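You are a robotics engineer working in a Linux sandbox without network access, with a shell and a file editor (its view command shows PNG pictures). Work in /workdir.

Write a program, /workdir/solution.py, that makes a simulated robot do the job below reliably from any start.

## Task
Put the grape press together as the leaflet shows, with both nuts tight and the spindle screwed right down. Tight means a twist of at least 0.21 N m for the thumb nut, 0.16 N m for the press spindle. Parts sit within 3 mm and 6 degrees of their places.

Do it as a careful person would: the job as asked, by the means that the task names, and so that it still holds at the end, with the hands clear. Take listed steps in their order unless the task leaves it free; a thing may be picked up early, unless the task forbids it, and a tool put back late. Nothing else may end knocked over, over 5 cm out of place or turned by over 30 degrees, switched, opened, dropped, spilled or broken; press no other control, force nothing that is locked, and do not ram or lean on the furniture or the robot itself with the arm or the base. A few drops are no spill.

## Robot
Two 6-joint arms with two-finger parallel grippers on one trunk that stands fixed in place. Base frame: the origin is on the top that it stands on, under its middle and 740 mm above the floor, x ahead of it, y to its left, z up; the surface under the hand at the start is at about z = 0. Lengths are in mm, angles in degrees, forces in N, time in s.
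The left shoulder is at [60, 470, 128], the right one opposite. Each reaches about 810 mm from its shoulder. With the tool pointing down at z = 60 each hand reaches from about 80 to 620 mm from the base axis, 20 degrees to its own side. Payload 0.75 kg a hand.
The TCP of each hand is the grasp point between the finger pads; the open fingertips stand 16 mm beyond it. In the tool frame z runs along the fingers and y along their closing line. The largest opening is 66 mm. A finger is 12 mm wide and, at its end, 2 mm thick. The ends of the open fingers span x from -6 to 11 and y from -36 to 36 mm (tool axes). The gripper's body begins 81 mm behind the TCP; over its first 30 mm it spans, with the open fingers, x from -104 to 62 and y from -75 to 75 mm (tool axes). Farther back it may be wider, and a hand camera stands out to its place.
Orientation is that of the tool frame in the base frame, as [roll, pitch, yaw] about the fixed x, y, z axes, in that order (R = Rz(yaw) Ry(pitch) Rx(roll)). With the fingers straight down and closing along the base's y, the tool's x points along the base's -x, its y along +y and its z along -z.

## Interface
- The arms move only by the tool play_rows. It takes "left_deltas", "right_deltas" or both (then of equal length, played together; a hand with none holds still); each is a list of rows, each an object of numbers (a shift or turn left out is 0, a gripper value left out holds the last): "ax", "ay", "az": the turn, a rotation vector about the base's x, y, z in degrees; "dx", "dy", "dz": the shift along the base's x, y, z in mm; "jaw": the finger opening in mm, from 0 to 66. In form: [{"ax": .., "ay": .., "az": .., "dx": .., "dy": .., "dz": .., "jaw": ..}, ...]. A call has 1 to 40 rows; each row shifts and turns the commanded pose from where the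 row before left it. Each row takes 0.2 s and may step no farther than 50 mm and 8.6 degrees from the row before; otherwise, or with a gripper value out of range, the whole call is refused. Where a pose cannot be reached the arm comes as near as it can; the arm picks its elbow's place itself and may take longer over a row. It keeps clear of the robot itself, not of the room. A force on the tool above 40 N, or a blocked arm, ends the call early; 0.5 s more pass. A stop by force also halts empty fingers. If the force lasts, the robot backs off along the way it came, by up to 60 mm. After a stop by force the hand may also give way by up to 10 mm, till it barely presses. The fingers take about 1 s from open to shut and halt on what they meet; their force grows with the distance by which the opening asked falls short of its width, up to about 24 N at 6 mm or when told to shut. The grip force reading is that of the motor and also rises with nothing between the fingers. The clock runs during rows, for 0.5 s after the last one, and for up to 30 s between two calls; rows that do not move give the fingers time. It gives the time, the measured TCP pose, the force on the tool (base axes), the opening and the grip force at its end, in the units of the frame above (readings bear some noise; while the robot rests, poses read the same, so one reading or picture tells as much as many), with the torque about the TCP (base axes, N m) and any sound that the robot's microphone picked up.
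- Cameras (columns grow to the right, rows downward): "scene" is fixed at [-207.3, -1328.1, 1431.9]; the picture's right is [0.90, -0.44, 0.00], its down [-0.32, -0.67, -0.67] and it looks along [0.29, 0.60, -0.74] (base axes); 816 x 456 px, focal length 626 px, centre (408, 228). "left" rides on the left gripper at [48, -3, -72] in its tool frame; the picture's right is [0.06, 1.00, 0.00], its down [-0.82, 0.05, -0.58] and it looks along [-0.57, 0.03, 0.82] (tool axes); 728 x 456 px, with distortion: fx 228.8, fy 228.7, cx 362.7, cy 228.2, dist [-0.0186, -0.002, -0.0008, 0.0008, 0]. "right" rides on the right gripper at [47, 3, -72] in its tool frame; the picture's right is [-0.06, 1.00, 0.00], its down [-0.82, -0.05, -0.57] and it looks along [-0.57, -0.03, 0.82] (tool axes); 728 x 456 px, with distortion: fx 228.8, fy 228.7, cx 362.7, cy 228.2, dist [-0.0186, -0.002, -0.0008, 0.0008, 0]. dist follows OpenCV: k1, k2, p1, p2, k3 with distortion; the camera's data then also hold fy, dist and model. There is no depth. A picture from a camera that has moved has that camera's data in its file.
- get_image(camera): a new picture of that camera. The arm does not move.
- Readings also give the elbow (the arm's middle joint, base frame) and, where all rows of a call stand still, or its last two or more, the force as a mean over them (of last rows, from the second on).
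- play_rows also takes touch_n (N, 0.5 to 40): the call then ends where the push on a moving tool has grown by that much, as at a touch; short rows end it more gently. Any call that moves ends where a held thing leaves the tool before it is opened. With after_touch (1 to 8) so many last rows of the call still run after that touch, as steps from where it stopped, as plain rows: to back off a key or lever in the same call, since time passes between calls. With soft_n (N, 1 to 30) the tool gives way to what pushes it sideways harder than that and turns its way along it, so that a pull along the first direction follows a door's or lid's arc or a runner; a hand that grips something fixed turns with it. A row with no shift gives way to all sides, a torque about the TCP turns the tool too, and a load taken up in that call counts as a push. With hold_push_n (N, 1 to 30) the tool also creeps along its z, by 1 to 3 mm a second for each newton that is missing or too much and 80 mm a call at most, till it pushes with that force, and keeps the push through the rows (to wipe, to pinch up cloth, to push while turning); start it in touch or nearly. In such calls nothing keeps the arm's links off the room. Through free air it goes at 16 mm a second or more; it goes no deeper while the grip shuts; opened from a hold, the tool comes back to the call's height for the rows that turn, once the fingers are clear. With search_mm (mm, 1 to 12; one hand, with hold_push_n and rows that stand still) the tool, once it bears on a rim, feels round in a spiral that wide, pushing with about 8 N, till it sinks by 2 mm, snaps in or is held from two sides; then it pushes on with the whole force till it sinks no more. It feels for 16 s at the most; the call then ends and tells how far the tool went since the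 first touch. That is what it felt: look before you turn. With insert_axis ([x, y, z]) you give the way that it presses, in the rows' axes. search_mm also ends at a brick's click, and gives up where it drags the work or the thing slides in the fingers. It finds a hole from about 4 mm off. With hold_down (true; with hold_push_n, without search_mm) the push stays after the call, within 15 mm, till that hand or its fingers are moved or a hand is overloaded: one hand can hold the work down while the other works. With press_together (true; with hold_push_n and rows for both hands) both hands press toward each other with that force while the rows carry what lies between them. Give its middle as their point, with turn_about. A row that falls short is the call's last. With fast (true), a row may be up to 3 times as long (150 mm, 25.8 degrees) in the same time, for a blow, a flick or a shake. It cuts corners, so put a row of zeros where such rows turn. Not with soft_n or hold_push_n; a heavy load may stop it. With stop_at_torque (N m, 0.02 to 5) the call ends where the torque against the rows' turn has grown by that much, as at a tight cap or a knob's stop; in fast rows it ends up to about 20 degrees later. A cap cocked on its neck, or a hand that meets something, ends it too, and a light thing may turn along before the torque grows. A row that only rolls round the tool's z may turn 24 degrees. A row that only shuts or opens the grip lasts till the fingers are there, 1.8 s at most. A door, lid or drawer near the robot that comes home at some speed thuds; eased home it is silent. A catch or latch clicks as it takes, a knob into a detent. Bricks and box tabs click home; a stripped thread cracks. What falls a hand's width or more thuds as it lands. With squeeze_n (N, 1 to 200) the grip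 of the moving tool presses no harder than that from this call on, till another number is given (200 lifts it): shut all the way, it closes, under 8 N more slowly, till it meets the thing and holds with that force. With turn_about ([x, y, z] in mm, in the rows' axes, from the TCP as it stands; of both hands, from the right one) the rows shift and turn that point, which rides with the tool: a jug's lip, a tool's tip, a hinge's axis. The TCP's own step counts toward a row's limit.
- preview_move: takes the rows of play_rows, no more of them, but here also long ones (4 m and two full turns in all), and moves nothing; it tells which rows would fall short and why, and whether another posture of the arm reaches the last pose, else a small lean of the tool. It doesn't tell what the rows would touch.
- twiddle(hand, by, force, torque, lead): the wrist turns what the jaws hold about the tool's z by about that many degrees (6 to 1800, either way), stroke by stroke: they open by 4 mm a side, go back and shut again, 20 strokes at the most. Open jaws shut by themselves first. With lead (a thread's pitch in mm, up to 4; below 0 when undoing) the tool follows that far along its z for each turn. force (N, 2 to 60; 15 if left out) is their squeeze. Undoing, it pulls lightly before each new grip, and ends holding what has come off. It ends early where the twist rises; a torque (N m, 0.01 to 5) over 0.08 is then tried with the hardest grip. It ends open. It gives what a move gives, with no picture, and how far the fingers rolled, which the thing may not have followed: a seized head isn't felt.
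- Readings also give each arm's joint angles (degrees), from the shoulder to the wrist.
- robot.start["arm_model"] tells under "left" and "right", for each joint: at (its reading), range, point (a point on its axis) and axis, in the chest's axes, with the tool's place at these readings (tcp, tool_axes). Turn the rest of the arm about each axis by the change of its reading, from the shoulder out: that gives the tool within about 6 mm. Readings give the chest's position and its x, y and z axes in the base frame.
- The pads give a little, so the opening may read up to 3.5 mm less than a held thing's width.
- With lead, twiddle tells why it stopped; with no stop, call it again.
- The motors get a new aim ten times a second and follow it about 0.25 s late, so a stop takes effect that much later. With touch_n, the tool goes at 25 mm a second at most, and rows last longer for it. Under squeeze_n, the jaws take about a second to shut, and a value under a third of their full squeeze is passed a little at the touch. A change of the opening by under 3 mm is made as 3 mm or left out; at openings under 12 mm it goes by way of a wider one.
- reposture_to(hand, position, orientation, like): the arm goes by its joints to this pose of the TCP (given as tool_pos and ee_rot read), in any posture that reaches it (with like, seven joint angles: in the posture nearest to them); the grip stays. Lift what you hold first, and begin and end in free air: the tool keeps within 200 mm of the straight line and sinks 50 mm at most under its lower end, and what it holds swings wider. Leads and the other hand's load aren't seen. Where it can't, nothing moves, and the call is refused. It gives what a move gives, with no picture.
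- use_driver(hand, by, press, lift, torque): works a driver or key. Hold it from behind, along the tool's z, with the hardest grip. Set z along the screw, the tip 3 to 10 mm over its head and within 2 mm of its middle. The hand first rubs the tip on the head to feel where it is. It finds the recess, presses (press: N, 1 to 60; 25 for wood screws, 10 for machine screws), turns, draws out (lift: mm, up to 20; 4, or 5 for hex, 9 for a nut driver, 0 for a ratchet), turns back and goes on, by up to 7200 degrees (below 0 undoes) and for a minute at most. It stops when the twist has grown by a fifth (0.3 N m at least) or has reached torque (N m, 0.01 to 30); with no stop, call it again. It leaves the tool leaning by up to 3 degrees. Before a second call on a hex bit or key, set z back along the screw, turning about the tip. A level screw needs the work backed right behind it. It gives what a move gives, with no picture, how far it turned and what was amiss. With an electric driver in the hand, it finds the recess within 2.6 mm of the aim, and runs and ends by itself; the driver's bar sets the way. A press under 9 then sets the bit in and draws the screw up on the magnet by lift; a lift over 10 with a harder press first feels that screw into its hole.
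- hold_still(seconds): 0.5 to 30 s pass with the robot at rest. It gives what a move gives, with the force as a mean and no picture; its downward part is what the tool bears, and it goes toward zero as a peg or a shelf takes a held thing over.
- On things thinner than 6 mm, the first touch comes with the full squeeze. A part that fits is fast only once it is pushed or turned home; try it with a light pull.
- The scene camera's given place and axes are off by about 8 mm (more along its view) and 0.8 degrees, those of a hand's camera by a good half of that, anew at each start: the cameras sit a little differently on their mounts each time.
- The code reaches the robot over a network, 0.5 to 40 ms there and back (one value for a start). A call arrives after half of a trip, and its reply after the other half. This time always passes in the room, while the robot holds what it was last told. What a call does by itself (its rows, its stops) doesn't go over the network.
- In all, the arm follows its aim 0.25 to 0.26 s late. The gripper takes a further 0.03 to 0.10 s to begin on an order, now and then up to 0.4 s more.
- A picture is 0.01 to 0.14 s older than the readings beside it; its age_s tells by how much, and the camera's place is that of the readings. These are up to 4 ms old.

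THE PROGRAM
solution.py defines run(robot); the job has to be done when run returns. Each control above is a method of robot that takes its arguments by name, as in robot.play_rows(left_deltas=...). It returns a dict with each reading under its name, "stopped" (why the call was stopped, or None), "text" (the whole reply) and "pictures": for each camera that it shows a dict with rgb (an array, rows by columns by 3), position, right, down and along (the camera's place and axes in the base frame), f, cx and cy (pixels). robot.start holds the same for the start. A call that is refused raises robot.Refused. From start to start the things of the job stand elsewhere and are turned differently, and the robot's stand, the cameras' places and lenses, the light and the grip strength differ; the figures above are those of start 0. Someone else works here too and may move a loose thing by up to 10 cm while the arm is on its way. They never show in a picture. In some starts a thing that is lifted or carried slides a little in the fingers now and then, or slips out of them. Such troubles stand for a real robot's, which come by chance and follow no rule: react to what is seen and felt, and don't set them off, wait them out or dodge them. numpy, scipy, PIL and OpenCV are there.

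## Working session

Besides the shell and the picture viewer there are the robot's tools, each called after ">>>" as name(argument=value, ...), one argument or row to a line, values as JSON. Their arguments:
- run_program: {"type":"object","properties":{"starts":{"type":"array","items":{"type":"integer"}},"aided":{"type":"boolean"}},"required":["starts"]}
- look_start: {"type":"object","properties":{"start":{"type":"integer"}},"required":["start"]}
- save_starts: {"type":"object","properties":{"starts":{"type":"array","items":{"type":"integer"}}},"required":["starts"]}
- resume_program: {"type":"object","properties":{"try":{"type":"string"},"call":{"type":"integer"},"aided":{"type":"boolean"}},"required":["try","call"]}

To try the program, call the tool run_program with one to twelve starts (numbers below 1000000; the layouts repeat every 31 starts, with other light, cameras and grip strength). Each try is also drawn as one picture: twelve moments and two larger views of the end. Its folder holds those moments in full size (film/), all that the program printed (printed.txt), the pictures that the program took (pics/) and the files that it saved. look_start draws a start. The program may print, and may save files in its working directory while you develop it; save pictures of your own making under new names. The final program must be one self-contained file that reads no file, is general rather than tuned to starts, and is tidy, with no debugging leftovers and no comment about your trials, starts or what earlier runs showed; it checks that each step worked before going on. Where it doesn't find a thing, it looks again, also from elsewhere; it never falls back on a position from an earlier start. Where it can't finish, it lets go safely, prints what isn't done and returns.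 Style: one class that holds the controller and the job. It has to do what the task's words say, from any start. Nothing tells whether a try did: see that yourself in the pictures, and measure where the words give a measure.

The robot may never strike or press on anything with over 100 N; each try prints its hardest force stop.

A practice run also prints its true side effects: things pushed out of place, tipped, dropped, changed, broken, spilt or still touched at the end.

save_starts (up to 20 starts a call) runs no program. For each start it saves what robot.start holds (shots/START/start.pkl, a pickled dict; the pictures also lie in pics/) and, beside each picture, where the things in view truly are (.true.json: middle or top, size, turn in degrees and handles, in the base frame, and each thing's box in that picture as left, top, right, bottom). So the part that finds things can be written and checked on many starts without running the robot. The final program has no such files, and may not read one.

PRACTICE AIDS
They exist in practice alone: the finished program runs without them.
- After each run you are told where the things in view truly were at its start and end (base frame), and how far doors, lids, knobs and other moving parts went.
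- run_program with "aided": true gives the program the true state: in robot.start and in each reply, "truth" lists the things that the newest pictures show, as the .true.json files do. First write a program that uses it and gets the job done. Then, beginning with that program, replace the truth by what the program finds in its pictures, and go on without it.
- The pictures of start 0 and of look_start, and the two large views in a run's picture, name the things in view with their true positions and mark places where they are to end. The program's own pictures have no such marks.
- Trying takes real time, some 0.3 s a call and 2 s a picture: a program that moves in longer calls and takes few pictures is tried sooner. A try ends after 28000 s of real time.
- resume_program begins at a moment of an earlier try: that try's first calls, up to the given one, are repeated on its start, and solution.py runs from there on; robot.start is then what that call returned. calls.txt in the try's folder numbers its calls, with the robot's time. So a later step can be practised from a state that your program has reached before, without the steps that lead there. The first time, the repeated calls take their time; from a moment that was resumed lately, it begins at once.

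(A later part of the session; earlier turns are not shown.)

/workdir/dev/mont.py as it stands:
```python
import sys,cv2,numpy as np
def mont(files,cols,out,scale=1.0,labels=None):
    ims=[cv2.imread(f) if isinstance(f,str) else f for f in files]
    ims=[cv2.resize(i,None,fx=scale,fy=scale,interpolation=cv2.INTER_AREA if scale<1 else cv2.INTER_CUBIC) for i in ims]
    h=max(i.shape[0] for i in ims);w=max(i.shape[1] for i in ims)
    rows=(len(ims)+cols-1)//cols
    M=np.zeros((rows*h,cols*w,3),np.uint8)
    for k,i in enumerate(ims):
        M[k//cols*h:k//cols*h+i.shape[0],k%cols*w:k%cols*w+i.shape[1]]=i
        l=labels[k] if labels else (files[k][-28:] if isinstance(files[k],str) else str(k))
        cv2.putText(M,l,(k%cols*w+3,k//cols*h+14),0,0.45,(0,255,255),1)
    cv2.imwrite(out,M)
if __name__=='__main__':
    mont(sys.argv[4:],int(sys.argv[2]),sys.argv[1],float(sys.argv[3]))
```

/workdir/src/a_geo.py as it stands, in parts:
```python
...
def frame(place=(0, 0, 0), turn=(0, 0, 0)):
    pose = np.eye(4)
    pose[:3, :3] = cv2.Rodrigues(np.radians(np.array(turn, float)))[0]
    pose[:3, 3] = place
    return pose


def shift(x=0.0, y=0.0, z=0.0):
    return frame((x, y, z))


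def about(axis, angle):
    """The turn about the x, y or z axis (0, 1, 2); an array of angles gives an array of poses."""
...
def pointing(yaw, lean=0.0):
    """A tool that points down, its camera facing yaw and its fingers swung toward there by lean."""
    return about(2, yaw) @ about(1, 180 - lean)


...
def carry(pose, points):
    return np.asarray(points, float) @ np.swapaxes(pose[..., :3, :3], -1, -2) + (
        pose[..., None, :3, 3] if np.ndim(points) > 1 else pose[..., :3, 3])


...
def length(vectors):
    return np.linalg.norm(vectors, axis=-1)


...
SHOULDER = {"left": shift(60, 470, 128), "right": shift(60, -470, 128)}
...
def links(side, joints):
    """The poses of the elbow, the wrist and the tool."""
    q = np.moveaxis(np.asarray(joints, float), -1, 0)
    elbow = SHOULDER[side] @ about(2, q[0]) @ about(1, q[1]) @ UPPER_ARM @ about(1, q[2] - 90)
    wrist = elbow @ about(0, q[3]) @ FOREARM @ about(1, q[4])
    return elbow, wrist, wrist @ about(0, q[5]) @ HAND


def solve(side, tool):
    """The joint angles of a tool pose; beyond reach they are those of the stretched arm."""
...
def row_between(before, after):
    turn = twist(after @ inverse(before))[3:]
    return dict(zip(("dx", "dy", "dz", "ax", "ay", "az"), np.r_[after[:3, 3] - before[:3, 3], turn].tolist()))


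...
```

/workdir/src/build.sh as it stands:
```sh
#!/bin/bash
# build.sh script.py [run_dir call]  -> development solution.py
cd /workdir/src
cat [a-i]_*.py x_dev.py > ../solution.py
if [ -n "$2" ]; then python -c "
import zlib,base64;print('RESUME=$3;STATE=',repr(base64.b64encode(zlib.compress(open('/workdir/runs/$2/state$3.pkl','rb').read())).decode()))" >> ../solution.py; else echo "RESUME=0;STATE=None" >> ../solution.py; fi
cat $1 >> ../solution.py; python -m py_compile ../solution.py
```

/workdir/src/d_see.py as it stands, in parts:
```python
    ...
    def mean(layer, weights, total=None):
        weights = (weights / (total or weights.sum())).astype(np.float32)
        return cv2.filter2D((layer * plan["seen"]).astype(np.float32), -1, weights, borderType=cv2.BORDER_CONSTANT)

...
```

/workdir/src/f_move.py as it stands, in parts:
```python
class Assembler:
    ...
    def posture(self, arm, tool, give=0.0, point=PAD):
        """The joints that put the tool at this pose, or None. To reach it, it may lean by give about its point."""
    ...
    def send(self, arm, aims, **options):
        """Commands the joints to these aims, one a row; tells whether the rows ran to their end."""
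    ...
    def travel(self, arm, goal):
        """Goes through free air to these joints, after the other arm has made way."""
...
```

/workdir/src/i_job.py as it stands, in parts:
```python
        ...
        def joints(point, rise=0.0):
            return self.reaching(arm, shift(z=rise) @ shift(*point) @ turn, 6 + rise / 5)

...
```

View /workdir/runs/016_start0/film.png

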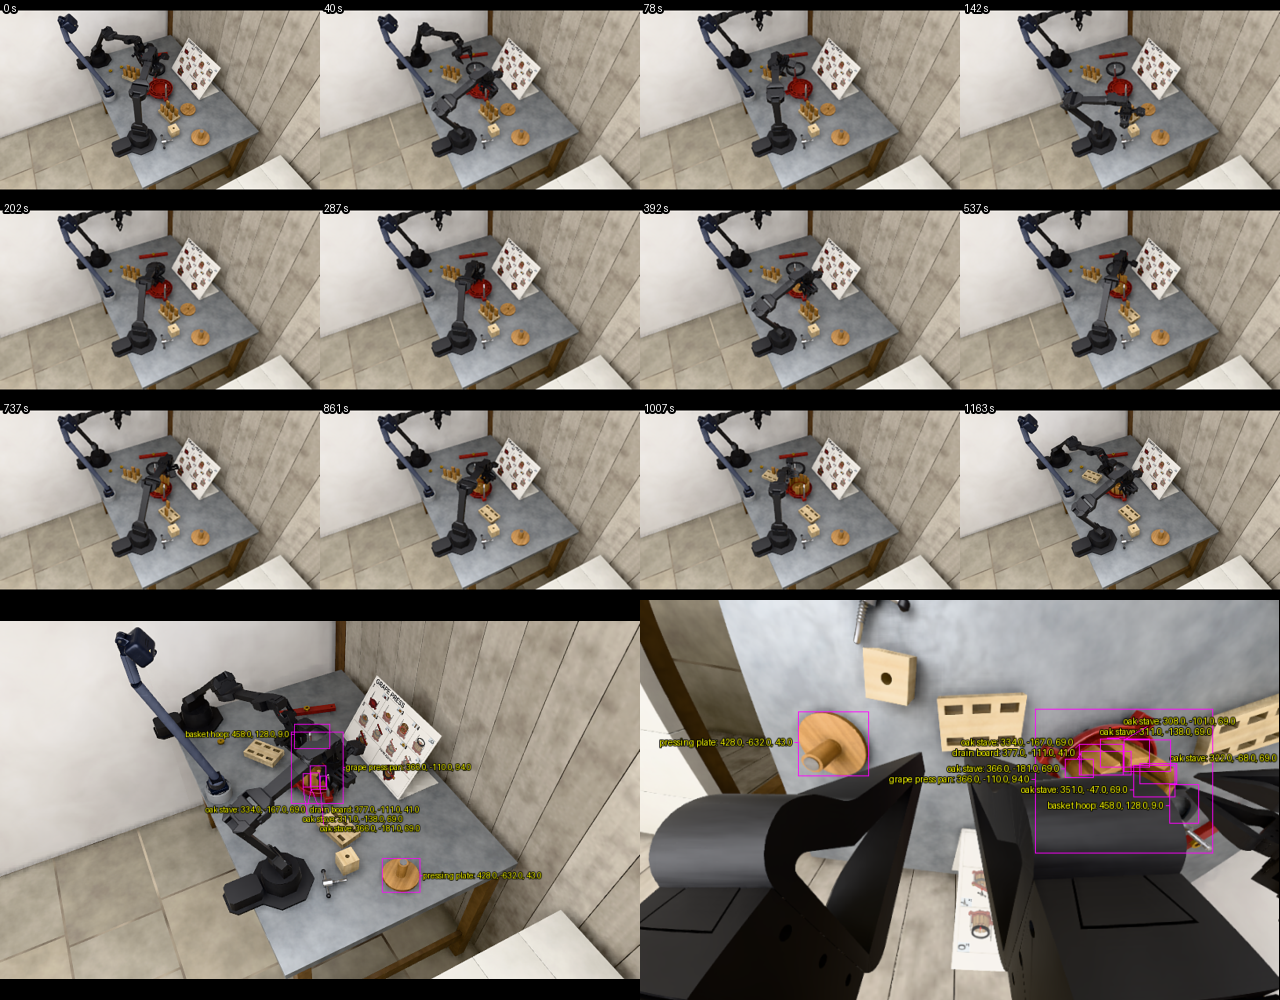

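```bash
cd /workdir/runs/016_start0; awk '$1>=83 && $1<=113' trace.txt | sed 's/  */ /g; s/play_ //' | cut -c1-190
```

```text
83 r 20 d [ 71. 329.2 -221.8 -0.4 -1.3 15.2] p [356.1 -94. 71.6] q [51.9 28.7 79. -0.2 73.3 21.5] F [-4.3, -5.6, 0.0] T [-0.26, 0.12, -0.01] g 0.0 19.1 
84 r 5 d [ 0.1 -7.4 -18.6 -0.5 0.4 0.1] p [358.4 -99. 56. ] q [51.3 29.3 81.2 -0.1 70.6 20.9] F [1.0, 1.8, 4.1] T [-0.26, 0.16, 0.02] g 0.0 18.9 
85 r 1 d [ 1.1 8.6 21.2 2.3 -1.8 0.5] p [358.7 -96.6 57.8] q [51.4 29.3 80.8 -0.1 70.6 20.6] F [-0.6, -2.1, -3.3] T [0.0, -0.07, -0.03] g 0.0 18.6 
86 r 1 d [-5.1 -2.9 -4.4 -0.7 0.6 0.3] p [354.5 -96.1 55.9] q [51.8 29.2 81.3 0. 70.5 20.5] F [8.2, 9.6, -0.4] T [-0.15, 0.14, 0.03] g 0.0 18.8 
87 r 1 d [ 7.4 2.1 7.2 1.1 -0.8 -0.5] p [356.6 -95.2 57.5] q [51.7 29.2 80.9 -0.2 70.5 20.6] F [-1.0, -0.8, -4.4] T [-0.01, 0.08, 0.02] g 0.0 19.4 
88 r 5 d [ -4.6 -5.8 -32.6 -2.4 1.9 -0.5] p [357.3 -96.7 46.2] q [51.5 30. 81.9 -0.1 68.9 21. ] F [-2.5, -1.5, 1.3] T [0.17, -0.12, 0.05] g 0.0 18.9 
89 r 1 d [ 0.2 7.7 5.6 0.9 -0.7 0.5] p [356.3 -93.2 48.3] q [51.9 30.1 81.4 -0.2 68.9 21. ] F [-6.6, -7.5, 0.1] T [0.11, 0.01, 0.01] g 0.0 18.9 
90 r 1 d [-0.3 -7.9 -5.8 -0.9 0.7 -0.6] p [356.6 -96. 46. ] q [51.7 30.1 81.8 -0.2 68.9 21.1] F [1.7, 3.0, 2.3] T [-0.12, 0.09, 0.05] g 0.0 19.2 
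91 r 3 d [-13.9 18.7 4.7 0.9 -0.6 0.5] p [346.2 -86.1 47.7] q [53.5 30. 81.6 -0.4 68.9 23. ] F [-4.4, -12.4, 0.2] T [0.1, -0.07, 0.03] g 0.0 19.1 
92 r 3 d [-15.3 12.6 -0.3 0.4 0.4 -0.2] p [346.1 -86.2 48. ] q [53.8 30.1 81.4 -1.4 69.1 24.7] F [1.4, -20.8, 3.0] T [0.25, -0.03, 0.16] g 0.0 19.0 
93 r 3 d [-13.7 11.8 -0.5 0.2 -0.1 0. ] p [346.1 -86.3 48.2] q [54.2 30.2 81.2 -2.3 69.5 26.5] F [4.4, -31.2, 4.8] T [0.22, -0.04, 0.25] g 0.0 19.1 
94 r 3 d [-13.5 12.2 -0.5 0.2 -0.1 0. ] p [345.7 -81.8 48.9] q [54.6 30.8 80.1 -2.4 70.1 28.4] F [7.1, -32.4, 4.2] T [0.09, 0.01, 0.23] g 0.0 18.9 
95 r 2 d [ 45.4 -37.8 8.8 -2. -1.7 -3.5] p [345.9 -81.6 48.6] q [54.5 30.9 80. -2.2 70.1 28.1] F [2.6, 2.4, 0.4] T [0.03, -0.09, 0.05] g 0.0 19.2 
96 r 5 d [ 10.8 -11.2 10. 2. 1.3 3.6] p [354.9 -91.2 50.4] q [52. 30.5 80.3 0.2 70.3 21.1] F [6.3, 8.8, -1.9] T [0.1, -0.14, 0.0] g 0.0 19.1 
97 r 5 d [ 2. 2.6 30.1 0.7 -0.5 -0.5] p [355.8 -90.6 77. ] q [51.9 28.8 77.8 0.3 74.3 21.1] F [-2.4, -1.0, -6.3] T [0.17, -0.24, 0.01] g 0.0 19.6 
98 r 7 d [-5.7 -3.2 99.7 -0.5 -0.2 0.5] p [353.8 -90.7 177.5] q [52.2 25.3 64. 0. 91.5 21.6] F [-0.1, -1.1, -6.1] T [0.26, -0.11, -0.01] g 0.0 18.6 
99 r 1 d [0 0 0 0 0 0] p [353.7 -90.7 176.8] q [52.2 25.3 64.1 0. 91.3 21.6] F [4.3, 5.0, 3.1] T [-0.19, 0.21, 0.0] g 66.0 0.0 
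100 r 6 d [ 1.5 -58.2 98.3 5.2 -7.9 17.3] p [ 357.3 -144.5 281.8] q [47.7 11.7 64.8 -0.2 94.9 -0.3] F [5.2, 5.8, 1.9] T [0.03, 0.04, -0.02] g 66.0 0.0 
102 r 1 d [0 0 0 0 0 0] p [ 357.2 -145.5 284.1] q [47.6 11.4 64.9 -0.2 94.8 -0.7] F [2.2, 1.9, -0.2] T [0.12, -0.12, -0.03] g 0.0 18.6 
103 r 9 d [ -0.8 58.6 -219.7 -6.9 8.5 -17.4] p [354.8 -92.7 76.8] q [52.1 28. 79.2 -0.2 73.2 21.3] F [0.5, -0.5, 2.8] T [-0.13, 0.23, 0.0] g 0.0 18.3 
104 r 6 d [ 3. -3.2 -16.9 -0.1 0.1 -0.5] p [357. -94.4 60.2] q [51.7 29. 80.8 -0.2 70.5 21.3] F [1.4, 1.1, 3.6] T [-0.25, 0.16, 0.02] g 0.0 19.2 
105 r 1 d [-2.7 4. 16.5 1.5 -1.2 0.5] p [354.9 -93.5 59.5] q [52. 29. 81. -0.2 70.4 21.4] F [7.4, 8.8, -0.3] T [-0.22, 0.14, -0.02] g 0.0 19.3 
106 r 5 d [ -1.6 -2. -27.9 -1.7 1.3 0. ] p [353.7 -93.7 49.5] q [52.1 29.6 82. -0.2 68.9 21.4] F [1.8, 1.9, 3.0] T [-0.2, 0.16, 0.02] g 0.0 18.5 
107 r 3 d [-14.5 10.1 -0.8 -0.1 0.1 -0.1] p [342.3 -86.7 47.5] q [53.7 29.6 82.4 -0.2 68.6 23.3] F [1.7, -1.7, 4.2] T [0.14, 0.05, 0.02] g 0.0 18.9 
108 r 3 d [-11.4 15. 4.8 0.6 -0.4 0. ] p [342.5 -85.7 48.3] q [54.3 29.9 81.6 -1.6 69.4 25.2] F [-0.4, -20.8, -1.2] T [0.27, -0.08, 0.13] g 0.0 18.5 
109 r 3 d [-14.5 14.2 -0. 0.9 0.1 -0.2] p [341.4 -81.6 49.6] q [55. 30.2 80.9 -2.3 69.7 26.8] F [3.5, -31.4, 4.6] T [-0.01, 0.1, 0.13] g 0.0 18.9 
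110 r 3 d [-15.4 9.5 -0.8 -0.1 0.1 0. ] p [341.3 -81.7 49.7] q [55. 30.2 80.9 -2.4 69.7 28.6] F [11.4, -28.7, 8.1] T [-0.14, 0.17, 0.21] g 0.0 18.1 
111 r 3 d [-15. 10.1 -0.8 0.1 0. 0. ] p [342.2 -81.8 49.4] q [54.9 30.3 80.8 -2.4 69.8 30.4] F [2.9, 3.5, 1.2] T [-0.21, 0.11, 0.03] g 0.0 0.1 STOP
112 r 1 d [ 3. 3. 14.5 1.7 -0.9 -0. ] p [342.4 -81.5 50.4] q [54.9 30.2 80.8 -2.3 69.6 30.4] F [0.5, 3.5, -3.1] T [-0.25, 0.06, -0.01] g 0.0 0.1 
113 r 5 d [13.8 -7.5 14.8 2.3 0.8 5.4] p [355.9 -86.7 64.7] q [52.2 28.8 80.3 0.4 69.8 21.4] F [-0.5, -0.5, -4.8] T [0.17, -0.23, 0.01] g 0.0 0.0 
```

```bash
cd /workdir/runs/016_start0; sed -n '/^314 pick/,/^525 pick/p' log.txt | cut -c1-150 | head -50; awk '$1>=326 && $1<=350' trace.txt | sed 's/  */ /g; s/play_ //' | cut -c1-130
```

```text
314 pick stave right at [ 359.5 -359.3    3.5] w 12 tilt 1 cost 2.2 to [427.3 -57.5  23.2]
    fit 316 group 0.78/0.73 d [ 0.2  1.5  0.4 -0.5  0.1  0.5] at [ 334.6 -365.     0.4]
    fit 316 STAVE 0.79/0.81 d [-1.  -0.  -0.3  0.   0.6 -0.1] at [ 360.7 -358.1    5.9]
326   gap 11.0
    fit 328 STAVE 0.82/0.63 d [-0.1  1.   0.6  0.7 -0.6 -0.4] at [426.  -54.3 122.3]
    fit 328 group 0.80/0.50 d [ 0.2  0.3 -0.  -0.2 -0.1  0. ] at [ 383.2 -112.5   -0. ]
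    fit 334 STAVE 0.81/0.63 d [ 0.1  0.9  0.6  0.6 -0.7 -0. ] at [425.8 -59.6  43.6]
    fit 334 group 0.82/0.33 d [-0.5  0.   0.9  0.   0.  -0. ] at [ 383.3 -112.     0.9]
346   line_up 12 calls; miss [0.3 3.3 3.2] ang [ 1.4 -0.8  0.5] bias [-0.  -2.   0.3  0.2 -0.2  0.2]
    fit 347 STAVE 0.81/0.61 d [-0.6  0.4  0.4  0.2 -0.1 -0.1] at [428.  -52.9  51.4]
    fit 347 group 0.81/0.36 d [-0.4 -0.1  1.  -0.1  0.1 -0. ] at [ 383.3 -111.6    1. ]
359   line_up 12 calls; miss [ 1.9 -0.8  1. ] ang [1.  0.1 0.2] bias [ 0.2 -1.9 -0.4  0.2 -0.2  0.2]
    fit 360 STAVE 0.87/0.61 d [ 0.1  0.4  0.7  0.2 -0.7 -0.1] at [430.6 -57.6  45.1]
    fit 360 group 0.81/0.30 d [ 0.6  0.4  0.9  0.1  0.  -0.2] at [ 383.6 -112.2    0.9]
372   line_up 12 calls; miss [ 2.1 -0.6  1. ] ang [ 0.9 -0.5  0.4] bias [ 0.1 -1.7 -0.5  0.2 -0.2  0.2]
373   height 14.1 of 14.0 off [2.9 0.1] F [-13.9, -13.9, -2.2] gap 11.0
374   height 14.0 of 14.0 off [3.4 0.7] F [-7.9, -6.9, 3.1] gap 11.0
    fit 376 STAVE 0.78/0.57 d [-0.1 -0.7  0.8 -0.6 -0.6 -0.1] at [432.5 -57.8  47.9]
    fit 376 group 0.84/0.32 d [-0.5 -0.4  1.4 -0.   0.1  0. ] at [ 383.3 -111.7    1.4]
388   line_up 12 calls; miss [1.3 3.7 5.8] ang [ 1.7 -0.9  0.5] bias [ 0.1 -1.8  0.1  0.2 -0.2  0.2]
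    fit 389 STAVE 0.66/0.58 d [-2.2  0.6  2.  -0.   0.4 -2. ] at [429.  -50.3  54.6]
    fit 389 group 0.83/0.35 d [-0.6  0.8  0.7  0.1  0.2  0.1] at [ 384.2 -111.3    0.7]
401   line_up 12 calls; miss [ 2.3 -0.9 -0.3] ang [ 0.4 -0.5 -0.1] bias [ 0.2 -1.3 -0.1  0.3 -0.2  0.1]
    fit 402 STAVE 0.82/0.59 d [-0.1 -0.3  0.8 -0.3 -0.6 -0.1] at [432.5 -58.8  42.8]
    fit 402 group 0.83/0.29 d [ 1.2 -0.7  0.9 -0.   0.  -0.1] at [ 383.4 -112.3    0.9]
405   line_up 3 calls; miss [-0.5 -0.2 -0.5] ang [ 0.6  0.2 -0.7] bias [ 0.2 -1.6  0.  -0.  -0.2  0.2]
406   height 14.9 of 14.0 off [-0.6 -0.6] F [-5.7, -6.3, 7.4] gap 11.0
407   height 14.6 of 14.0 off [-0.9  0.2] F [-6.8, -6.8, 11.2] gap 11.0
    fit 409 STAVE 0.78/0.57 d [ 0.9 -0.5  1.  -0.5 -1.3 -0.4] at [427.4 -59.3  41.1]
    fit 409 group 0.83/0.32 d [-0.8  0.5  0.6  0.1  0.1  0.1] at [ 384.  -111.6    0.6]
421   line_up 12 calls; miss [0.9 0.3 1.2] ang [ 0.6 -0.7  0.2] bias [ 0.2 -1.9 -0.  -0.  -0.4  0. ]
422   height 14.3 of 14.0 off [-0.1 -2.2] F [-2.4, -2.1, 6.3] gap 11.0
423   height 14.3 of 14.0 off [ 0.  -2.2] F [-7.6, -6.7, 7.6] gap 11.0
    fit 425 STAVE 0.81/0.60 d [ 1.  -0.1  0.8 -0.2 -1.3 -0.2] at [427.7 -60.1  41.1]
    fit 425 group 0.83/0.31 d [ 0.5 -0.4  1.1  0.   0.1 -0.1] at [ 383.4 -112.1    1.1]
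437   line_up 12 calls; miss [ 1.   0.1 -0.5] ang [ 0.4 -0.6  0.7] bias [ 0.1 -1.1 -0.2 -0.  -0.1  0. ]
    fit 438 STAVE 0.74/0.61 d [ 0.2  0.   0.8 -0.  -0.8 -0.6] at [427.8 -55.3  44.3]
    fit 438 group 0.82/0.33 d [ 0.2  0.2  0.8 -0.   0.   0. ] at [ 383.6 -112.3    0.8]
450   line_up 12 calls; miss [2.4 1.3 3.8] ang [ 0.7 -0.4  0.1] bias [ 0.1 -1.7  0.8 -0.  -0.1  0. ]
451   height 13.9 of 14.0 off [1.3 0.9] F [-8.2, -8.1, 1.8] gap 11.0
452   height 13.8 of 14.0 off [1.5 1.1] F [0.6, 1.5, 12.3] gap 11.0
    fit 454 STAVE 0.80/0.60 d [ 0.9 -0.4  1.  -0.4 -1.3 -0.4] at [429.8 -57.7  42.2]
    fit 454 group 0.84/0.31 d [-0.3 -0.2  0.8 -0.   0.1  0. ] at [ 383.5 -112.     0.8]
456   line_up 2 calls; miss [ 0.2 -0.4 -0.2] ang [-0.1 -0.5  0.1] bias [ 0.  -1.7  0.1 -0.  -0.1  0. ]
457   height 14.0 of 14.0 off [2.2 0.2] F [-9.6, -9.7, 2.3] gap 11.0
458   height 14.0 of 14.0 off [2.1 0.3] F [-5.2, -5.0, 6.4] gap 11.0
    fit 460 STAVE 0.78/0.58 d [ 0.8 -0.6  1.  -0.5 -1.3 -0.1] at [431.8 -57.3  46.9]
    fit 460 group 0.82/0.32 d [ 0.1 -0.2  1.  -0.   0.  -0. ] at [ 383.2 -112.     1. ]
472   line_up 12 calls; miss [1.1 0.8 2.2] ang [ 0.9 -1.1  0.2] bias [ 0.1 -2.1 -0.1 -0.  -0.5  0. ]
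473   height 15.9 of 14.0 off [ 2.5 -3.1] F [-9.1, -7.8, -2.5] gap 11.0
326 r 7 d [ 0.6 0.4 46.7 0.4 -1.1 0.1] p [ 357.9 -364.5 131.7] q [ 19.1 -4.5 114. 0.7 71.3 95.4] F [0.6, -1.1, -4.9] T [0.1, -0.13
327 r 35 d [ 57.5 297.1 66.1 -10.3 -12.4 39.1] p [418.7 -66.6 207. ] q [ 48.3 39.6 34. 0.1 102.1 86. ] F [3.5, 3.4, 4.5] T [-0.17,
329 r 1 d [ 4.7 -5.1 9. -0. 0. -0.7] p [422.1 -71.2 210.9] q [ 47.7 40.5 31.5 0.1 104.2 86. ] F [-12.0, -13.4, -8.5] T [0.17, -0.2
330 r 1 d [-4.6 4.1 0. 0. -0. 0.7] p [418.3 -67.6 211.1] q [ 48.3 40.5 31.4 0. 104.3 86. ] F [-2.9, -3.8, -1.3] T [-0.03, 0.12, 0.
331 r 1 d [ 5. -4.2 0.6 0.1 -0.1 -0.7] p [422.3 -70.9 212. ] q [ 47.7 40.9 30.5 0.1 104.8 85.9] F [-11.7, -13.6, -8.2] T [0.16, -0
332 r 1 d [-4.5 4. 0. -0. 0. 0.6] p [419.1 -68.1 211.4] q [ 48.2 40.9 30.6 0. 104.7 86. ] F [5.6, 5.0, 4.2] T [-0.22, 0.2, 0.01] g
333 r 11 d [ 8.7 1.5 -86.1 -4.3 5.2 -0.4] p [426.1 -65.2 129.3] q [47.5 45.6 38. 1. 98.8 85.8] F [-0.2, -0.2, 2.5] T [-0.17, 0.2, 
335 r 1 d [-0. 0. 17.1 2.3 -2.1 -0.1] p [426.5 -65.1 125.6] q [47.5 44.4 41. 1.1 96.2 85.8] F [13.9, 15.4, 4.9] T [-0.24, 0.17, 0.
336 r 1 d [ 0.2 4.6 9.5 1.2 -1.1 0.3] p [427.7 -62.6 129.4] q [47.5 44.3 40.3 1.1 96. 85.7] F [0.4, 0.7, -4.8] T [-0.05, -0.06, -0
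337 r 1 d [ 1.3 -6.3 -3.9 -0.7 0.7 -0.5] p [426.8 -65.3 129. ] q [47.4 43.9 41.3 1. 95.9 85.7] F [13.7, 16.0, 3.1] T [-0.15, 0.22,
338 r 1 d [-1.9 5.8 5.9 0.8 -0.7 0.6] p [426.9 -63.2 132.3] q [47.5 43.7 40.9 1.1 95.8 85.7] F [-1.4, -1.8, -5.4] T [-0.06, -0.05,
339 r 1 d [ 1.8 -5.9 -6.2 -0.9 0.8 -0.6] p [428.5 -65. 133.2] q [47.3 43.7 40.7 1.2 95.9 85.5] F [5.4, 5.4, -0.1] T [0.17, -0.2, -
340 r 1 d [-4.3 3.8 -0.1 -0. 0. 0.6] p [425.2 -64.1 130.6] q [47.6 43.7 41.3 1.2 95.9 85.7] F [2.5, 2.3, -2.1] T [0.12, -0.08, -0.
341 r 1 d [ 6.6 -1.3 6.7 0.9 -0.9 -0.6] p [429.2 -64.4 134.2] q [47.3 43.7 40.6 1.2 95.8 85.7] F [7.7, 8.2, 0.2] T [-0.22, 0.14, 0
342 r 1 d [-7. 1.3 -7.3 -1. 0.9 0.6] p [425. -64.2 128.3] q [47.6 43.6 41.9 1.2 95.5 85.7] F [9.1, 10.3, 0.7] T [-0.08, 0.0, -0.02
343 r 1 d [ 6.5 -1.5 6.3 0.9 -0.8 -0.6] p [428.8 -65.8 133.3] q [47.2 43.6 40.9 1.2 95.9 85.3] F [1.6, 2.7, -2.8] T [-0.05, 0.0, 0
344 r 1 d [-4.7 4.2 0. 0. 0. 0.7] p [426.5 -61.7 135.4] q [47.7 43.6 40.6 1.2 95.9 85.5] F [-4.5, -4.1, -4.4] T [0.22, -0.18, 0.03
345 r 1 d [ 3.1 -5.7 -4.1 -0.6 0.5 -0.6] p [427.2 -64.9 132.5] q [47.5 43.5 41.2 0.9 95.8 85.5] F [12.6, 15.0, 2.9] T [-0.1, 0.17,
346 r 1 d [-2.3 6.1 5.8 0.8 -0.7 0.6] p [426.6 -61.5 137.1] q [47.7 43.5 40.2 1. 96. 85.7] F [-3.3, -3.8, -5.4] T [0.12, -0.22, -0
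348 r 1 d [ 2.9 -6.9 -6.3 -0.9 0.8 -0.7] p [427.9 -66.8 130.1] q [47.2 43.4 41.8 1.1 95.4 85.5] F [13.8, 14.9, 3.1] T [-0.21, 0.18
349 r 1 d [-3. 5.9 4.7 0.6 -0.6 0.7] p [426.8 -63.1 133.7] q [47.6 43.4 41.2 1.1 95.5 85.5] F [-2.0, -2.7, -5.7] T [0.17, -0.21, -
350 r 1 d [ 2.4 -5.8 -5.3 -0.7 0.7 -0.6] p [428.5 -65.9 134.1] q [47.2 43.4 41.1 1.1 95.8 85.5] F [8.7, 7.9, 1.5] T [-0.01, -0.07,
```

```bash
cd /workdir; cat > dev/lay.py <<'E'
from lib import *
import json
P={}
for k in range(16):
    for f in glob.glob(f'/workdir/shots/{k}/**/*.true.json',recursive=True):
        t=json.load(open(f)); t=t if isinstance(t,list) else t.get('things',t)
        for o in t:
            if 'pan' in o['name']: P[k]=o
if __name__=='__main__':
  print(P[0])
  for k,o in sorted(P.items()):
    T=shift(*o['middle'][:2])@about(2,o['turn'])@shift(0,10)
    c=T[:2,3]; ps=[carry(T,(s*115,0,0))[:2] for s in (-1,1)]
    D=lambda p:[round(length(p-S[:2,3])) for S in SHOULDER.values()]
    print(k,c.round(),round(o['turn']),'centre',D(c),'posts',[(p.round().tolist(),D(p)) for p in ps])
E
cd dev; python lay.py 2>&1 | tail -20
```

```text
{'name': 'grape press pan', 'centre': [370.0, -117.0, 94.0], 'size': [262.0, 222.0, 188.0], 'yaw': -95.0, 'tilt': 0, 'foot_top_z': [0.0, 188.0], 'box': [94, 74, 361, 294]}
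Traceback (most recent call last):
  File "/workdir/dev/lay.py", line 12, in <module>
    T=shift(*o['middle'][:2])@about(2,o['turn'])@shift(0,10)
             ~^^^^^^^^^^
KeyError: 'middle'
```

```bash
cd /workdir/dev; sed -i "s/o\['middle'\]/o['centre']/; s/o\['turn'\]/o['yaw']/g" lay.py; python lay.py | tail -16
```

```text
0 [ 380. -118.] -95 centre [669, 476] posts [([390.0, -3.0], [577, 572]), ([370.0, -232.0], [768, 391])]
1 [ 364. -124.] 82 centre [667, 461] posts [([348.0, -237.0], [764, 370]), ([380.0, -10.0], [577, 561])]
2 [288.  31.] -175 centre [495, 550] posts [([402.0, 41.0], [549, 615]), ([173.0, 21.0], [463, 504])]
3 [308.  71.] 179 centre [470, 595] posts [([423.0, 69.0], [541, 650]), ([193.0, 73.0], [419, 559])]
4 [391.   4.] -11 centre [572, 578] posts [([278.0, 26.0], [495, 542]), ([504.0, -18.0], [660, 633])]
5 [400.  91.] 175 centre [509, 656] posts [([515.0, 81.0], [598, 714]), ([286.0, 101.0], [432, 614])]
6 [287. -53.] 12 centre [570, 475] posts [([174.0, -77.0], [559, 409]), ([399.0, -29.0], [604, 556])]
7 [ 423. -108.] 87 centre [683, 512] posts [([417.0, -223.0], [780, 434]), ([429.0, 6.0], [593, 603])]
8 [ 424. -126.] 88 centre [698, 501] posts [([420.0, -241.0], [797, 427]), ([428.0, -11.0], [605, 589])]
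9 [ 299. -155.] -179 centre [669, 396] posts [([414.0, -153.0], [717, 475]), ([184.0, -157.0], [639, 337])]
10 [384.  39.] -90 centre [539, 603] posts [([384.0, 154.0], [453, 703]), ([384.0, -76.0], [635, 510])]
11 [331.  77.] 172 centre [477, 610] posts [([444.0, 61.0], [561, 656]), ([217.0, 93.0], [408, 585])]
12 [341. -66.] -5 centre [605, 492] posts [([226.0, -56.0], [552, 446]), ([455.0, -76.0], [674, 558])]
13 [357. -37.] -91 centre [588, 525] posts [([359.0, 78.0], [493, 624]), ([355.0, -152.0], [689, 434])]
14 [324. -14.] -168 centre [551, 527] posts [([437.0, 10.0], [594, 610]), ([212.0, -38.0], [530, 458])]
15 [ 266. -112.] -10 centre [617, 413] posts [([152.0, -92.0], [570, 389]), ([379.0, -132.0], [681, 465])]
```

```bash
cd /workdir/src
cat > s1.py <<'E'
def script(d):
    arm = d.arms['right']; out = []; R = np.random.default_rng(0)
    for name, T in (('far', shift(600, -500, 150) @ pointing(0, 8)), ('near', shift(400, -480, 170) @ pointing(0, 0))):
        q0 = d.posture(arm, T); d.travel(arm, q0); c = q0 + arm.bias
        B = np.array([0.25, 0, 0.5, 0, 0, 0])
        for tag, back, n in (('step', 3.2, 1), ('ramp3', 3.2, 3), ('ramp6', 4, 6)):
            for k in range(8):
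                e = R.uniform(-0.15, 0.15, 6) * (B > 0); a = c + e + B
                d.send(arm, [a - back * B] * 2 + list(np.linspace(a - back * B, a, n + 1)[1:]))
                out.append((name, tag, a, arm.joints.copy()))
        A = np.array([0.25, 1.0, 0.5, 0.3, 0.5, 0.3])
        for tag, seq in (('dither', (2.2, -1.9, 1.65, -1.45, 1.3, -1.15, 1.0, -0.8, 0)), ('slow', np.repeat((1.9, -1.6, 1.4, -1.2, 1.05, -0.9, 0), 2))):
            for k in range(8):
                a = c + R.uniform(-0.3, 0.3, 6)
                d.send(arm, [a + s * A for s in seq]); out.append((name, tag, a, arm.joints.copy()))
        # staircase: creep one way and back
        a = c.copy(); d.send(arm, [a]); out.append((name, 'stair', a, arm.joints.copy()))
        for s in [1] * 10 + [-1] * 16:
            a = a + s * np.array([0.06, 0, 0.12, 0.1, 0.15, 0.1]); d.send(arm, [a]); out.append((name, 'stair', a, arm.joints.copy()))
        # pulses from the middle of the band
        for amp in (1.0, 1.2, 1.4, 1.6, 1.9, 2.2, 2.6):
            for s in (1, -1):
                before = arm.joints.copy(); m = before + arm.bias; W = np.array([0.25, 0, 0.5, 0.3, 0.5, 0.3])
                d.send(arm, [m, m + s * amp * W, m]); out.append((name, 'pulse', np.full(6, s * amp), arm.joints - before))
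    pickle.dump(out, open('out.pkl', 'wb'))
E
./build.sh s1.py 016_start0 80
```

```text
(no output)
```

>>> resume_program(
  try="016_start0",
  call=80,
)

```text
start 0: the program ran to its end; ended at 428 s after 165 calls; force stops 0; side effects: none; picture: runs/017_start0/film.png
truly, at the start (base frame, mm): grape press pan middle [370.0, -117.0, 94.0], turned -95.0 degrees; drain board middle [478.0, -384.0, 17.0], turned 18.0 degrees; oak stave middle [191.0, 150.0, 51.0], turned -55.0 degrees; oak stave middle [218.0, 112.0, 51.0], turned -55.0 degrees; oak stave middle [244.0, 75.0, 51.0], turned -55.0 degrees; oak stave middle [235.0, 181.0, 51.0], turned -55.0 degrees; oak stave middle [262.0, 143.0, 51.0], turned -55.0 degrees; oak stave middle [288.0, 106.0, 51.0], turned -55.0 degrees; oak stave middle [293.0, -326.0, 51.0], turned -78.0 degrees; oak stave middle [303.0, -370.0, 51.0], turned -78.0 degrees; oak stave middle [313.0, -415.0, 51.0], turned -78.0 degrees; oak stave middle [346.0, -314.0, 51.0], turned -78.0 degrees; oak stave middle [356.0, -359.0, 51.0], turned -78.0 degrees; oak stave middle [366.0, -404.0, 51.0], turned -78.0 degrees; basket hoop middle [458.0, 128.0, 9.0], turned -90.0 degrees; pressing plate middle [428.0, -632.0, 43.0], turned 34.0 degrees
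truly, at the end (base frame, mm): grape press pan middle [370.0, -117.0, 94.0], turned -95.0 degrees; drain board middle [478.0, -384.0, 17.0], turned 18.0 degrees; oak stave middle [191.0, 150.0, 51.0], turned -55.0 degrees; oak stave middle [218.0, 112.0, 51.0], turned -55.0 degrees; oak stave middle [244.0, 75.0, 51.0], turned -55.0 degrees; oak stave middle [235.0, 181.0, 51.0], turned -55.0 degrees; oak stave middle [262.0, 143.0, 51.0], turned -55.0 degrees; oak stave middle [288.0, 106.0, 51.0], turned -55.0 degrees; oak stave middle [293.0, -326.0, 51.0], turned -78.0 degrees; oak stave middle [303.0, -370.0, 51.0], turned -78.0 degrees; oak stave middle [313.0, -415.0, 51.0], turned -78.0 degrees; oak stave middle [346.0, -314.0, 51.0], turned -78.0 degrees; oak stave middle [356.0, -359.0, 51.0], turned -78.0 degrees; oak stave middle [366.0, -404.0, 51.0], turned -78.0 degrees; basket hoop middle [458.0, 128.0, 9.0], turned -90.0 degrees; pressing plate middle [428.0, -632.0, 43.0], turned 34.0 degrees
```

```bash
cd /workdir/runs/017_start0; python - <<'E'
import pickle,numpy as np
np.set_printoptions(linewidth=200,suppress=True,precision=2)
o=pickle.load(open('out.pkl','rb'))
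for n in('far','near'):
    for t in('step','ramp3','ramp6','dither','slow'):
        e=np.array([q-a for m,u,a,q in o if(m,u)==(n,t)]);print(n,t,'mean',e.mean(0),'sd',e.std(0))
    S=[(a,q) for m,u,a,q in o if(m,u)==(n,'stair')]
    for j in(0,2,3,4,5): print(' stair',j,np.array([q[j]-S[0][1][j] for a,q in S]))
    P=[(a,q) for m,u,a,q in o if(m,u)==(n,'pulse')]
    for j in range(6): print(' pulse',j,np.array([q[j] for a,q in P]))
E
```

```text
far step mean [-0.12  1.58  0.22 -0.05 -0.13  0.05] sd [0.05 0.05 0.12 0.09 0.13 0.1 ]
far ramp3 mean [-0.04  1.46  0.43 -0.1  -0.18  0.08] sd [0.03 0.04 0.2  0.07 0.08 0.06]
far ramp6 mean [-0.11  1.24  0.66 -0.1  -0.32 -0.1 ] sd [0.04 0.05 0.23 0.07 0.09 0.1 ]
far dither mean [-0.04  1.29  0.84 -0.07 -0.26 -0.31] sd [0.09 0.15 0.31 0.07 0.25 0.15]
far slow mean [-0.15  0.96  1.05 -0.14 -0.54 -0.3 ] sd [0.13 0.21 0.33 0.11 0.19 0.13]
 stair 0 [ 0.    0.17  0.18  0.28  0.4   0.4   0.47  0.54  0.53  0.6   0.7   0.67  0.65  0.67  0.68  0.49  0.42  0.43  0.44  0.33  0.25  0.17  0.13  0.14 -0.03 -0.04 -0.09]
 stair 2 [ 0.    0.29  0.19  0.08  0.31  0.55  0.63  0.97  1.01  1.17  1.54  1.6   1.52  1.51  1.14  1.14  1.12  0.81  0.68  0.18  0.21  0.14  0.1   0.04 -0.12 -0.26 -0.29]
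 stair 3 [ 0.   -0.02 -0.03 -0.05 -0.07  0.09  0.49  0.46  0.45  0.53  0.8   0.9   0.71  0.61  0.52  0.45  0.5   0.3   0.1   0.05 -0.04 -0.16 -0.12 -0.32 -0.31 -0.52 -0.52]
 stair 4 [ 0.   -0.11  0.12  0.28  0.2   0.69  0.61  0.67  0.82  0.9   0.99  0.96  0.98  0.99  1.03  0.85  0.2   0.37  0.42  0.47  0.39 -0.1  -0.18 -0.24 -1.04 -0.77 -0.74]
 stair 5 [ 0.    0.07  0.08  0.18  0.31  0.29  0.31  0.38  0.37  0.43  0.6   0.56  0.45  0.49  0.51  0.33  0.25  0.29  0.32  0.13  0.05 -0.31 -0.55 -0.51 -0.78 -0.75 -0.8 ]
 pulse 0 [-0.   -0.21 -0.02 -0.17  0.03 -0.22  0.01 -0.34 -0.02 -0.3  -0.04 -0.29 -0.04 -0.15]
 pulse 1 [-0.05  0.08 -0.09  0.04 -0.06  0.01  0.01 -0.02 -0.03 -0.04 -0.05  0.04  0.06 -0.04]
 pulse 2 [ 0.32  0.03  0.47 -0.09  0.55  0.07  0.55 -0.17  0.4   0.05  0.16 -0.53  0.43 -0.26]
 pulse 3 [ 0.07 -0.18  0.06 -0.27  0.04 -0.28 -0.07 -0.16  0.23 -0.28  0.13 -0.24  0.2  -0.21]
 pulse 4 [ 0.14  0.08  0.13 -0.07  0.22 -0.1   0.23  0.07  0.45  0.06  0.61  0.15  0.54 -0.33]
 pulse 5 [-0.02 -0.28 -0.03 -0.13  0.02 -0.18  0.   -0.32 -0.07 -0.27  0.03 -0.36 -0.08 -0.32]
near step mean [-0.24 -0.04  0.03 -0.17  0.15 -0.32] sd [0.09 0.04 0.15 0.04 0.04 0.09]
near ramp3 mean [-0.34  0.05  0.1  -0.09 -0.04 -0.51] sd [0.12 0.04 0.1  0.07 0.08 0.12]
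near ramp6 mean [-0.45  0.11  0.23 -0.07 -0.23 -0.7 ] sd [0.09 0.03 0.06 0.08 0.04 0.08]
near dither mean [-0.38  0.57  0.64 -0.15 -0.36 -0.95] sd [0.09 0.14 0.15 0.13 0.12 0.12]
near slow mean [-0.27  0.39  0.66 -0.16 -0.51 -0.75] sd [0.09 0.16 0.23 0.08 0.16 0.15]
 stair 0 [ 0.    0.08  0.08  0.12  0.35  0.35  0.39  0.42  0.44  0.49  0.55  0.43  0.42  0.39  0.38  0.33  0.3   0.13  0.14 -0.07 -0.06 -0.05 -0.15 -0.25 -0.39 -0.4  -0.4 ]
 stair 2 [ 0.    0.06  0.04  0.02  0.02  0.08  0.23  0.25  0.5   0.61  0.81  0.79  0.78  0.76  0.81  0.74  0.7   0.56  0.37  0.15  0.17  0.08  0.07 -0.11 -0.14 -0.38 -0.56]
 stair 3 [ 0.    0.    0.09  0.17  0.18  0.28  0.47  0.67  0.87  1.07  1.16  1.35  1.25  1.25  0.96  0.95  0.74  0.74  0.44  0.46  0.16  0.18  0.09  0.1  -0.09 -0.18 -0.36]
 stair 4 [ 0.   -0.02  0.38  0.7   0.7   0.88  0.93  1.13  1.11  1.3   1.38  1.7   1.71  1.72  1.33  1.37  1.33  1.31  1.24  0.95  0.78  0.53  0.36  0.29 -0.07 -0.03 -0.15]
 stair 5 [ 0.    0.08  0.16  0.19  0.31  0.79  0.69  0.79  0.77  0.78  0.83  0.68  0.69  0.66  0.69  0.64  0.26  0.08  0.05 -0.16 -0.2  -0.19 -0.27 -0.37 -0.57 -0.56 -0.52]
 pulse 0 [-0.23 -0.3  -0.3  -0.33 -0.33 -0.35 -0.36 -0.54 -0.31 -0.38 -0.13 -0.51 -0.08 -0.33]
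 pulse 1 [-0.   -0.01 -0.06  0.01  0.   -0.02 -0.05  0.06 -0.06 -0.01 -0.01 -0.   -0.   -0.02]
 pulse 2 [ 0.02  0.03  0.06 -0.04  0.09 -0.09  0.36 -0.06  0.31 -0.17  0.12 -0.22  0.6  -0.08]
 pulse 3 [ 0.11 -0.18  0.11 -0.37  0.22 -0.25  0.18 -0.15  0.25 -0.4   0.32 -0.16  0.17 -0.15]
 pulse 4 [-0.02 -0.25 -0.01 -0.31 -0.09 -0.24 -0.   -0.24  0.18 -0.41  0.45 -0.44  0.15 -0.56]
 pulse 5 [-0.45 -0.76 -0.63 -0.55 -0.78 -0.69 -0.8  -0.9  -0.37 -0.68 -0.22 -0.96 -0.52 -0.78]
```

```bash
cd /workdir/dev; cat > t.py <<'E'
from lib import *
o=pickle.load(open('/workdir/runs/017_start0/out.pkl','rb'))
B=np.array([0.25,0,0.5,0,0,0]);A=np.array([0.25,1.0,0.5,0.3,0.5,0.3])
for name in('far','near'):
  for dp,dr in((9,9),(1,1),(2,2),(1,2)):
    prev=None;res={}
    for n,t,a,q in o:
        if n!=name or t=='pulse': continue
        if t in('step','ramp3','ramp6'):
            back,k={'step':(3.2,1),'ramp3':(3.2,3),'ramp6':(4,6)}[t];aims=[a-back*B]*2+list(np.linspace(a-back*B,a,k+1)[1:])
        elif t=='stair': aims=[a]
        else: aims=[a+s*A for s in((2.2,-1.9,1.65,-1.45,1.3,-1.15,1.0,-0.8,0) if t=='dither' else np.repeat((1.9,-1.6,1.4,-1.2,1.05,-0.9,0),2))]
        if prev is None: prev=aims[0];C=links('right',prev)[2]
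        for x in aims:
            r=np.array(list(row_between(*links('right',[prev,x])[2]).values()));prev=x
            p=C[:3,3]+r[:3].round(dp);C=frame(turn=r[3:].round(dr))@C;C[:3,3]=p
        res.setdefault(t,[]).append(q-solve('right',C))
    print(name,dp,dr,' '.join(f'{t} {np.mean(v,0)[[0,2,5]]}~{np.std(v,0)[[0,2,5]]}' for t,v in res.items() if t!='stair'))
for n,t,a,q in o[:40]: print(t,q-a)
E
python t.py
```

```text
far 9 9 step [-0.12  0.22  0.05]~[0.05 0.12 0.1 ] ramp3 [-0.04  0.43  0.08]~[0.03 0.2  0.06] ramp6 [-0.11  0.66 -0.1 ]~[0.04 0.23 0.1 ] dither [-0.04  0.84 -0.31]~[0.09 0.31 0.15] slow [-0.15  1.05 -0.3 ]~[0.13 0.33 0.13]
far 1 1 step [-0.12  0.32  0.04]~[0.05 0.16 0.11] ramp3 [-0.19 -0.49  0.27]~[0.07 0.38 0.18] ramp6 [-0.37 -2.17  1.36]~[0.04 0.76 0.41] dither [-0.17 -2.73  2.2 ]~[0.1  0.28 0.24] slow [-0.31 -2.29  2.31]~[0.14 0.34 0.13]
far 2 2 step [-0.13  0.23  0.05]~[0.05 0.12 0.1 ] ramp3 [-0.05  0.38  0.11]~[0.03 0.18 0.06] ramp6 [-0.12  0.45  0.06]~[0.04 0.27 0.06] dither [-0.04  0.51 -0.05]~[0.08 0.32 0.14] slow [-0.15  0.67 -0.05]~[0.12 0.33 0.13]
far 1 2 step [-0.12  0.23  0.05]~[0.05 0.12 0.1 ] ramp3 [-0.05  0.24  0.11]~[0.03 0.16 0.06] ramp6 [-0.04  0.3   0.14]~[0.05 0.22 0.05] dither [0.13 0.46 0.12]~[0.08 0.32 0.13] slow [0.03 0.62 0.13]~[0.13 0.35 0.13]
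near 9 9 step [-0.24  0.03 -0.32]~[0.09 0.15 0.09] ramp3 [-0.34  0.1  -0.51]~[0.12 0.1  0.12] ramp6 [-0.45  0.23 -0.7 ]~[0.09 0.06 0.08] dither [-0.38  0.64 -0.95]~[0.09 0.15 0.12] slow [-0.27  0.66 -0.75]~[0.09 0.23 0.15]
near 1 1 step [-0.27  0.08 -0.41]~[0.1  0.15 0.13] ramp3 [-0.51 -0.08 -0.38]~[0.12 0.16 0.23] ramp6 [-0.81 -0.86  0.46]~[0.09 0.34 0.35] dither [-0.8  -0.94  0.54]~[0.09 0.18 0.13] slow [-0.65 -1.08  0.95]~[0.1  0.22 0.13]
near 2 2 step [-0.23  0.03 -0.31]~[0.09 0.15 0.09] ramp3 [-0.32  0.08 -0.44]~[0.12 0.1  0.12] ramp6 [-0.43  0.11 -0.51]~[0.09 0.07 0.1 ] dither [-0.37  0.45 -0.71]~[0.09 0.16 0.12] slow [-0.25  0.45 -0.49]~[0.09 0.23 0.15]
near 1 2 step [-0.22  0.07 -0.29]~[0.09 0.14 0.09] ramp3 [-0.25  0.13 -0.37]~[0.13 0.1  0.12] ramp6 [-0.25  0.21 -0.33]~[0.11 0.05 0.13] dither [-0.15  0.63 -0.49]~[0.06 0.16 0.1 ] slow [-0.1   0.59 -0.35]~[0.09 0.23 0.14]
step [-0.16  1.57  0.26  0.07 -0.25 -0.14]
step [-0.05  1.63  0.33 -0.09 -0.03  0.19]
step [-0.15  1.65  0.17 -0.19  0.04  0.17]
step [-0.19  1.64  0.12  0.04  0.03  0.04]
step [-0.16  1.55  0.27 -0.06 -0.13 -0.02]
step [-0.16  1.57  0.43  0.03 -0.25  0.08]
step [-0.08  1.51  0.24 -0.15 -0.34  0.03]
step [-0.05  1.52 -0.01 -0.05 -0.14  0.08]
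ramp3 [-0.02  1.52  0.56 -0.1  -0.03  0.15]
ramp3 [-0.07  1.48  0.2  -0.15 -0.13 -0.01]
ramp3 [-0.06  1.45  0.2  -0.15 -0.19  0.12]
ramp3 [-0.06  1.48  0.27 -0.16 -0.18  0.06]
ramp3 [-0.03  1.45  0.29 -0.06 -0.2   0.05]
ramp3 [ 0.02  1.46  0.59 -0.19 -0.2   0.17]
ramp3 [-0.04  1.37  0.75  0.03 -0.33  0.02]
ramp3 [-0.05  1.45  0.55 -0.06 -0.21  0.07]
ramp6 [-0.09  1.29  0.71 -0.16 -0.39  0.01]
ramp6 [-0.14  1.24  1.13 -0.07 -0.47  0.05]
ramp6 [-0.09  1.33  0.44 -0.04 -0.16 -0.13]
ramp6 [-0.05  1.22  0.74 -0.16 -0.25 -0.07]
ramp6 [-0.09  1.19  0.64 -0.14 -0.34 -0.13]
ramp6 [-0.18  1.19  0.75 -0.04 -0.29 -0.07]
ramp6 [-0.16  1.27  0.41 -0.01 -0.28 -0.27]
ramp6 [-0.09  1.19  0.42 -0.2  -0.4  -0.23]
dither [-0.04  1.07  1.39 -0.01 -0.53 -0.38]
dither [-0.    1.37  0.73 -0.1  -0.09 -0.17]
dither [ 0.02  1.48  0.97 -0.13 -0.56 -0.27]
dither [-0.17  1.13  0.94  0.01 -0.45 -0.54]
dither [-0.21  1.53  0.47  0.05 -0.04 -0.49]
dither [-0.02  1.23  1.07 -0.14 -0.49 -0.22]
dither [ 0.06  1.27  0.37 -0.08  0.04 -0.08]
dither [ 0.    1.25  0.78 -0.17  0.   -0.32]
slow [-0.02  1.14  1.31 -0.02 -0.75 -0.43]
slow [-0.05  0.97  0.86 -0.39 -0.47 -0.05]
slow [-0.15  0.85  1.49 -0.07 -0.76 -0.27]
slow [-0.39  1.26  0.73 -0.05 -0.37 -0.48]
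slow [-0.23  0.89  1.38 -0.14 -0.81 -0.34]
slow [-0.05  0.73  0.97 -0.22 -0.53 -0.24]
slow [-0.26  1.21  0.48 -0.06 -0.28 -0.37]
slow [-0.03  0.65  1.21 -0.2  -0.37 -0.22]
```

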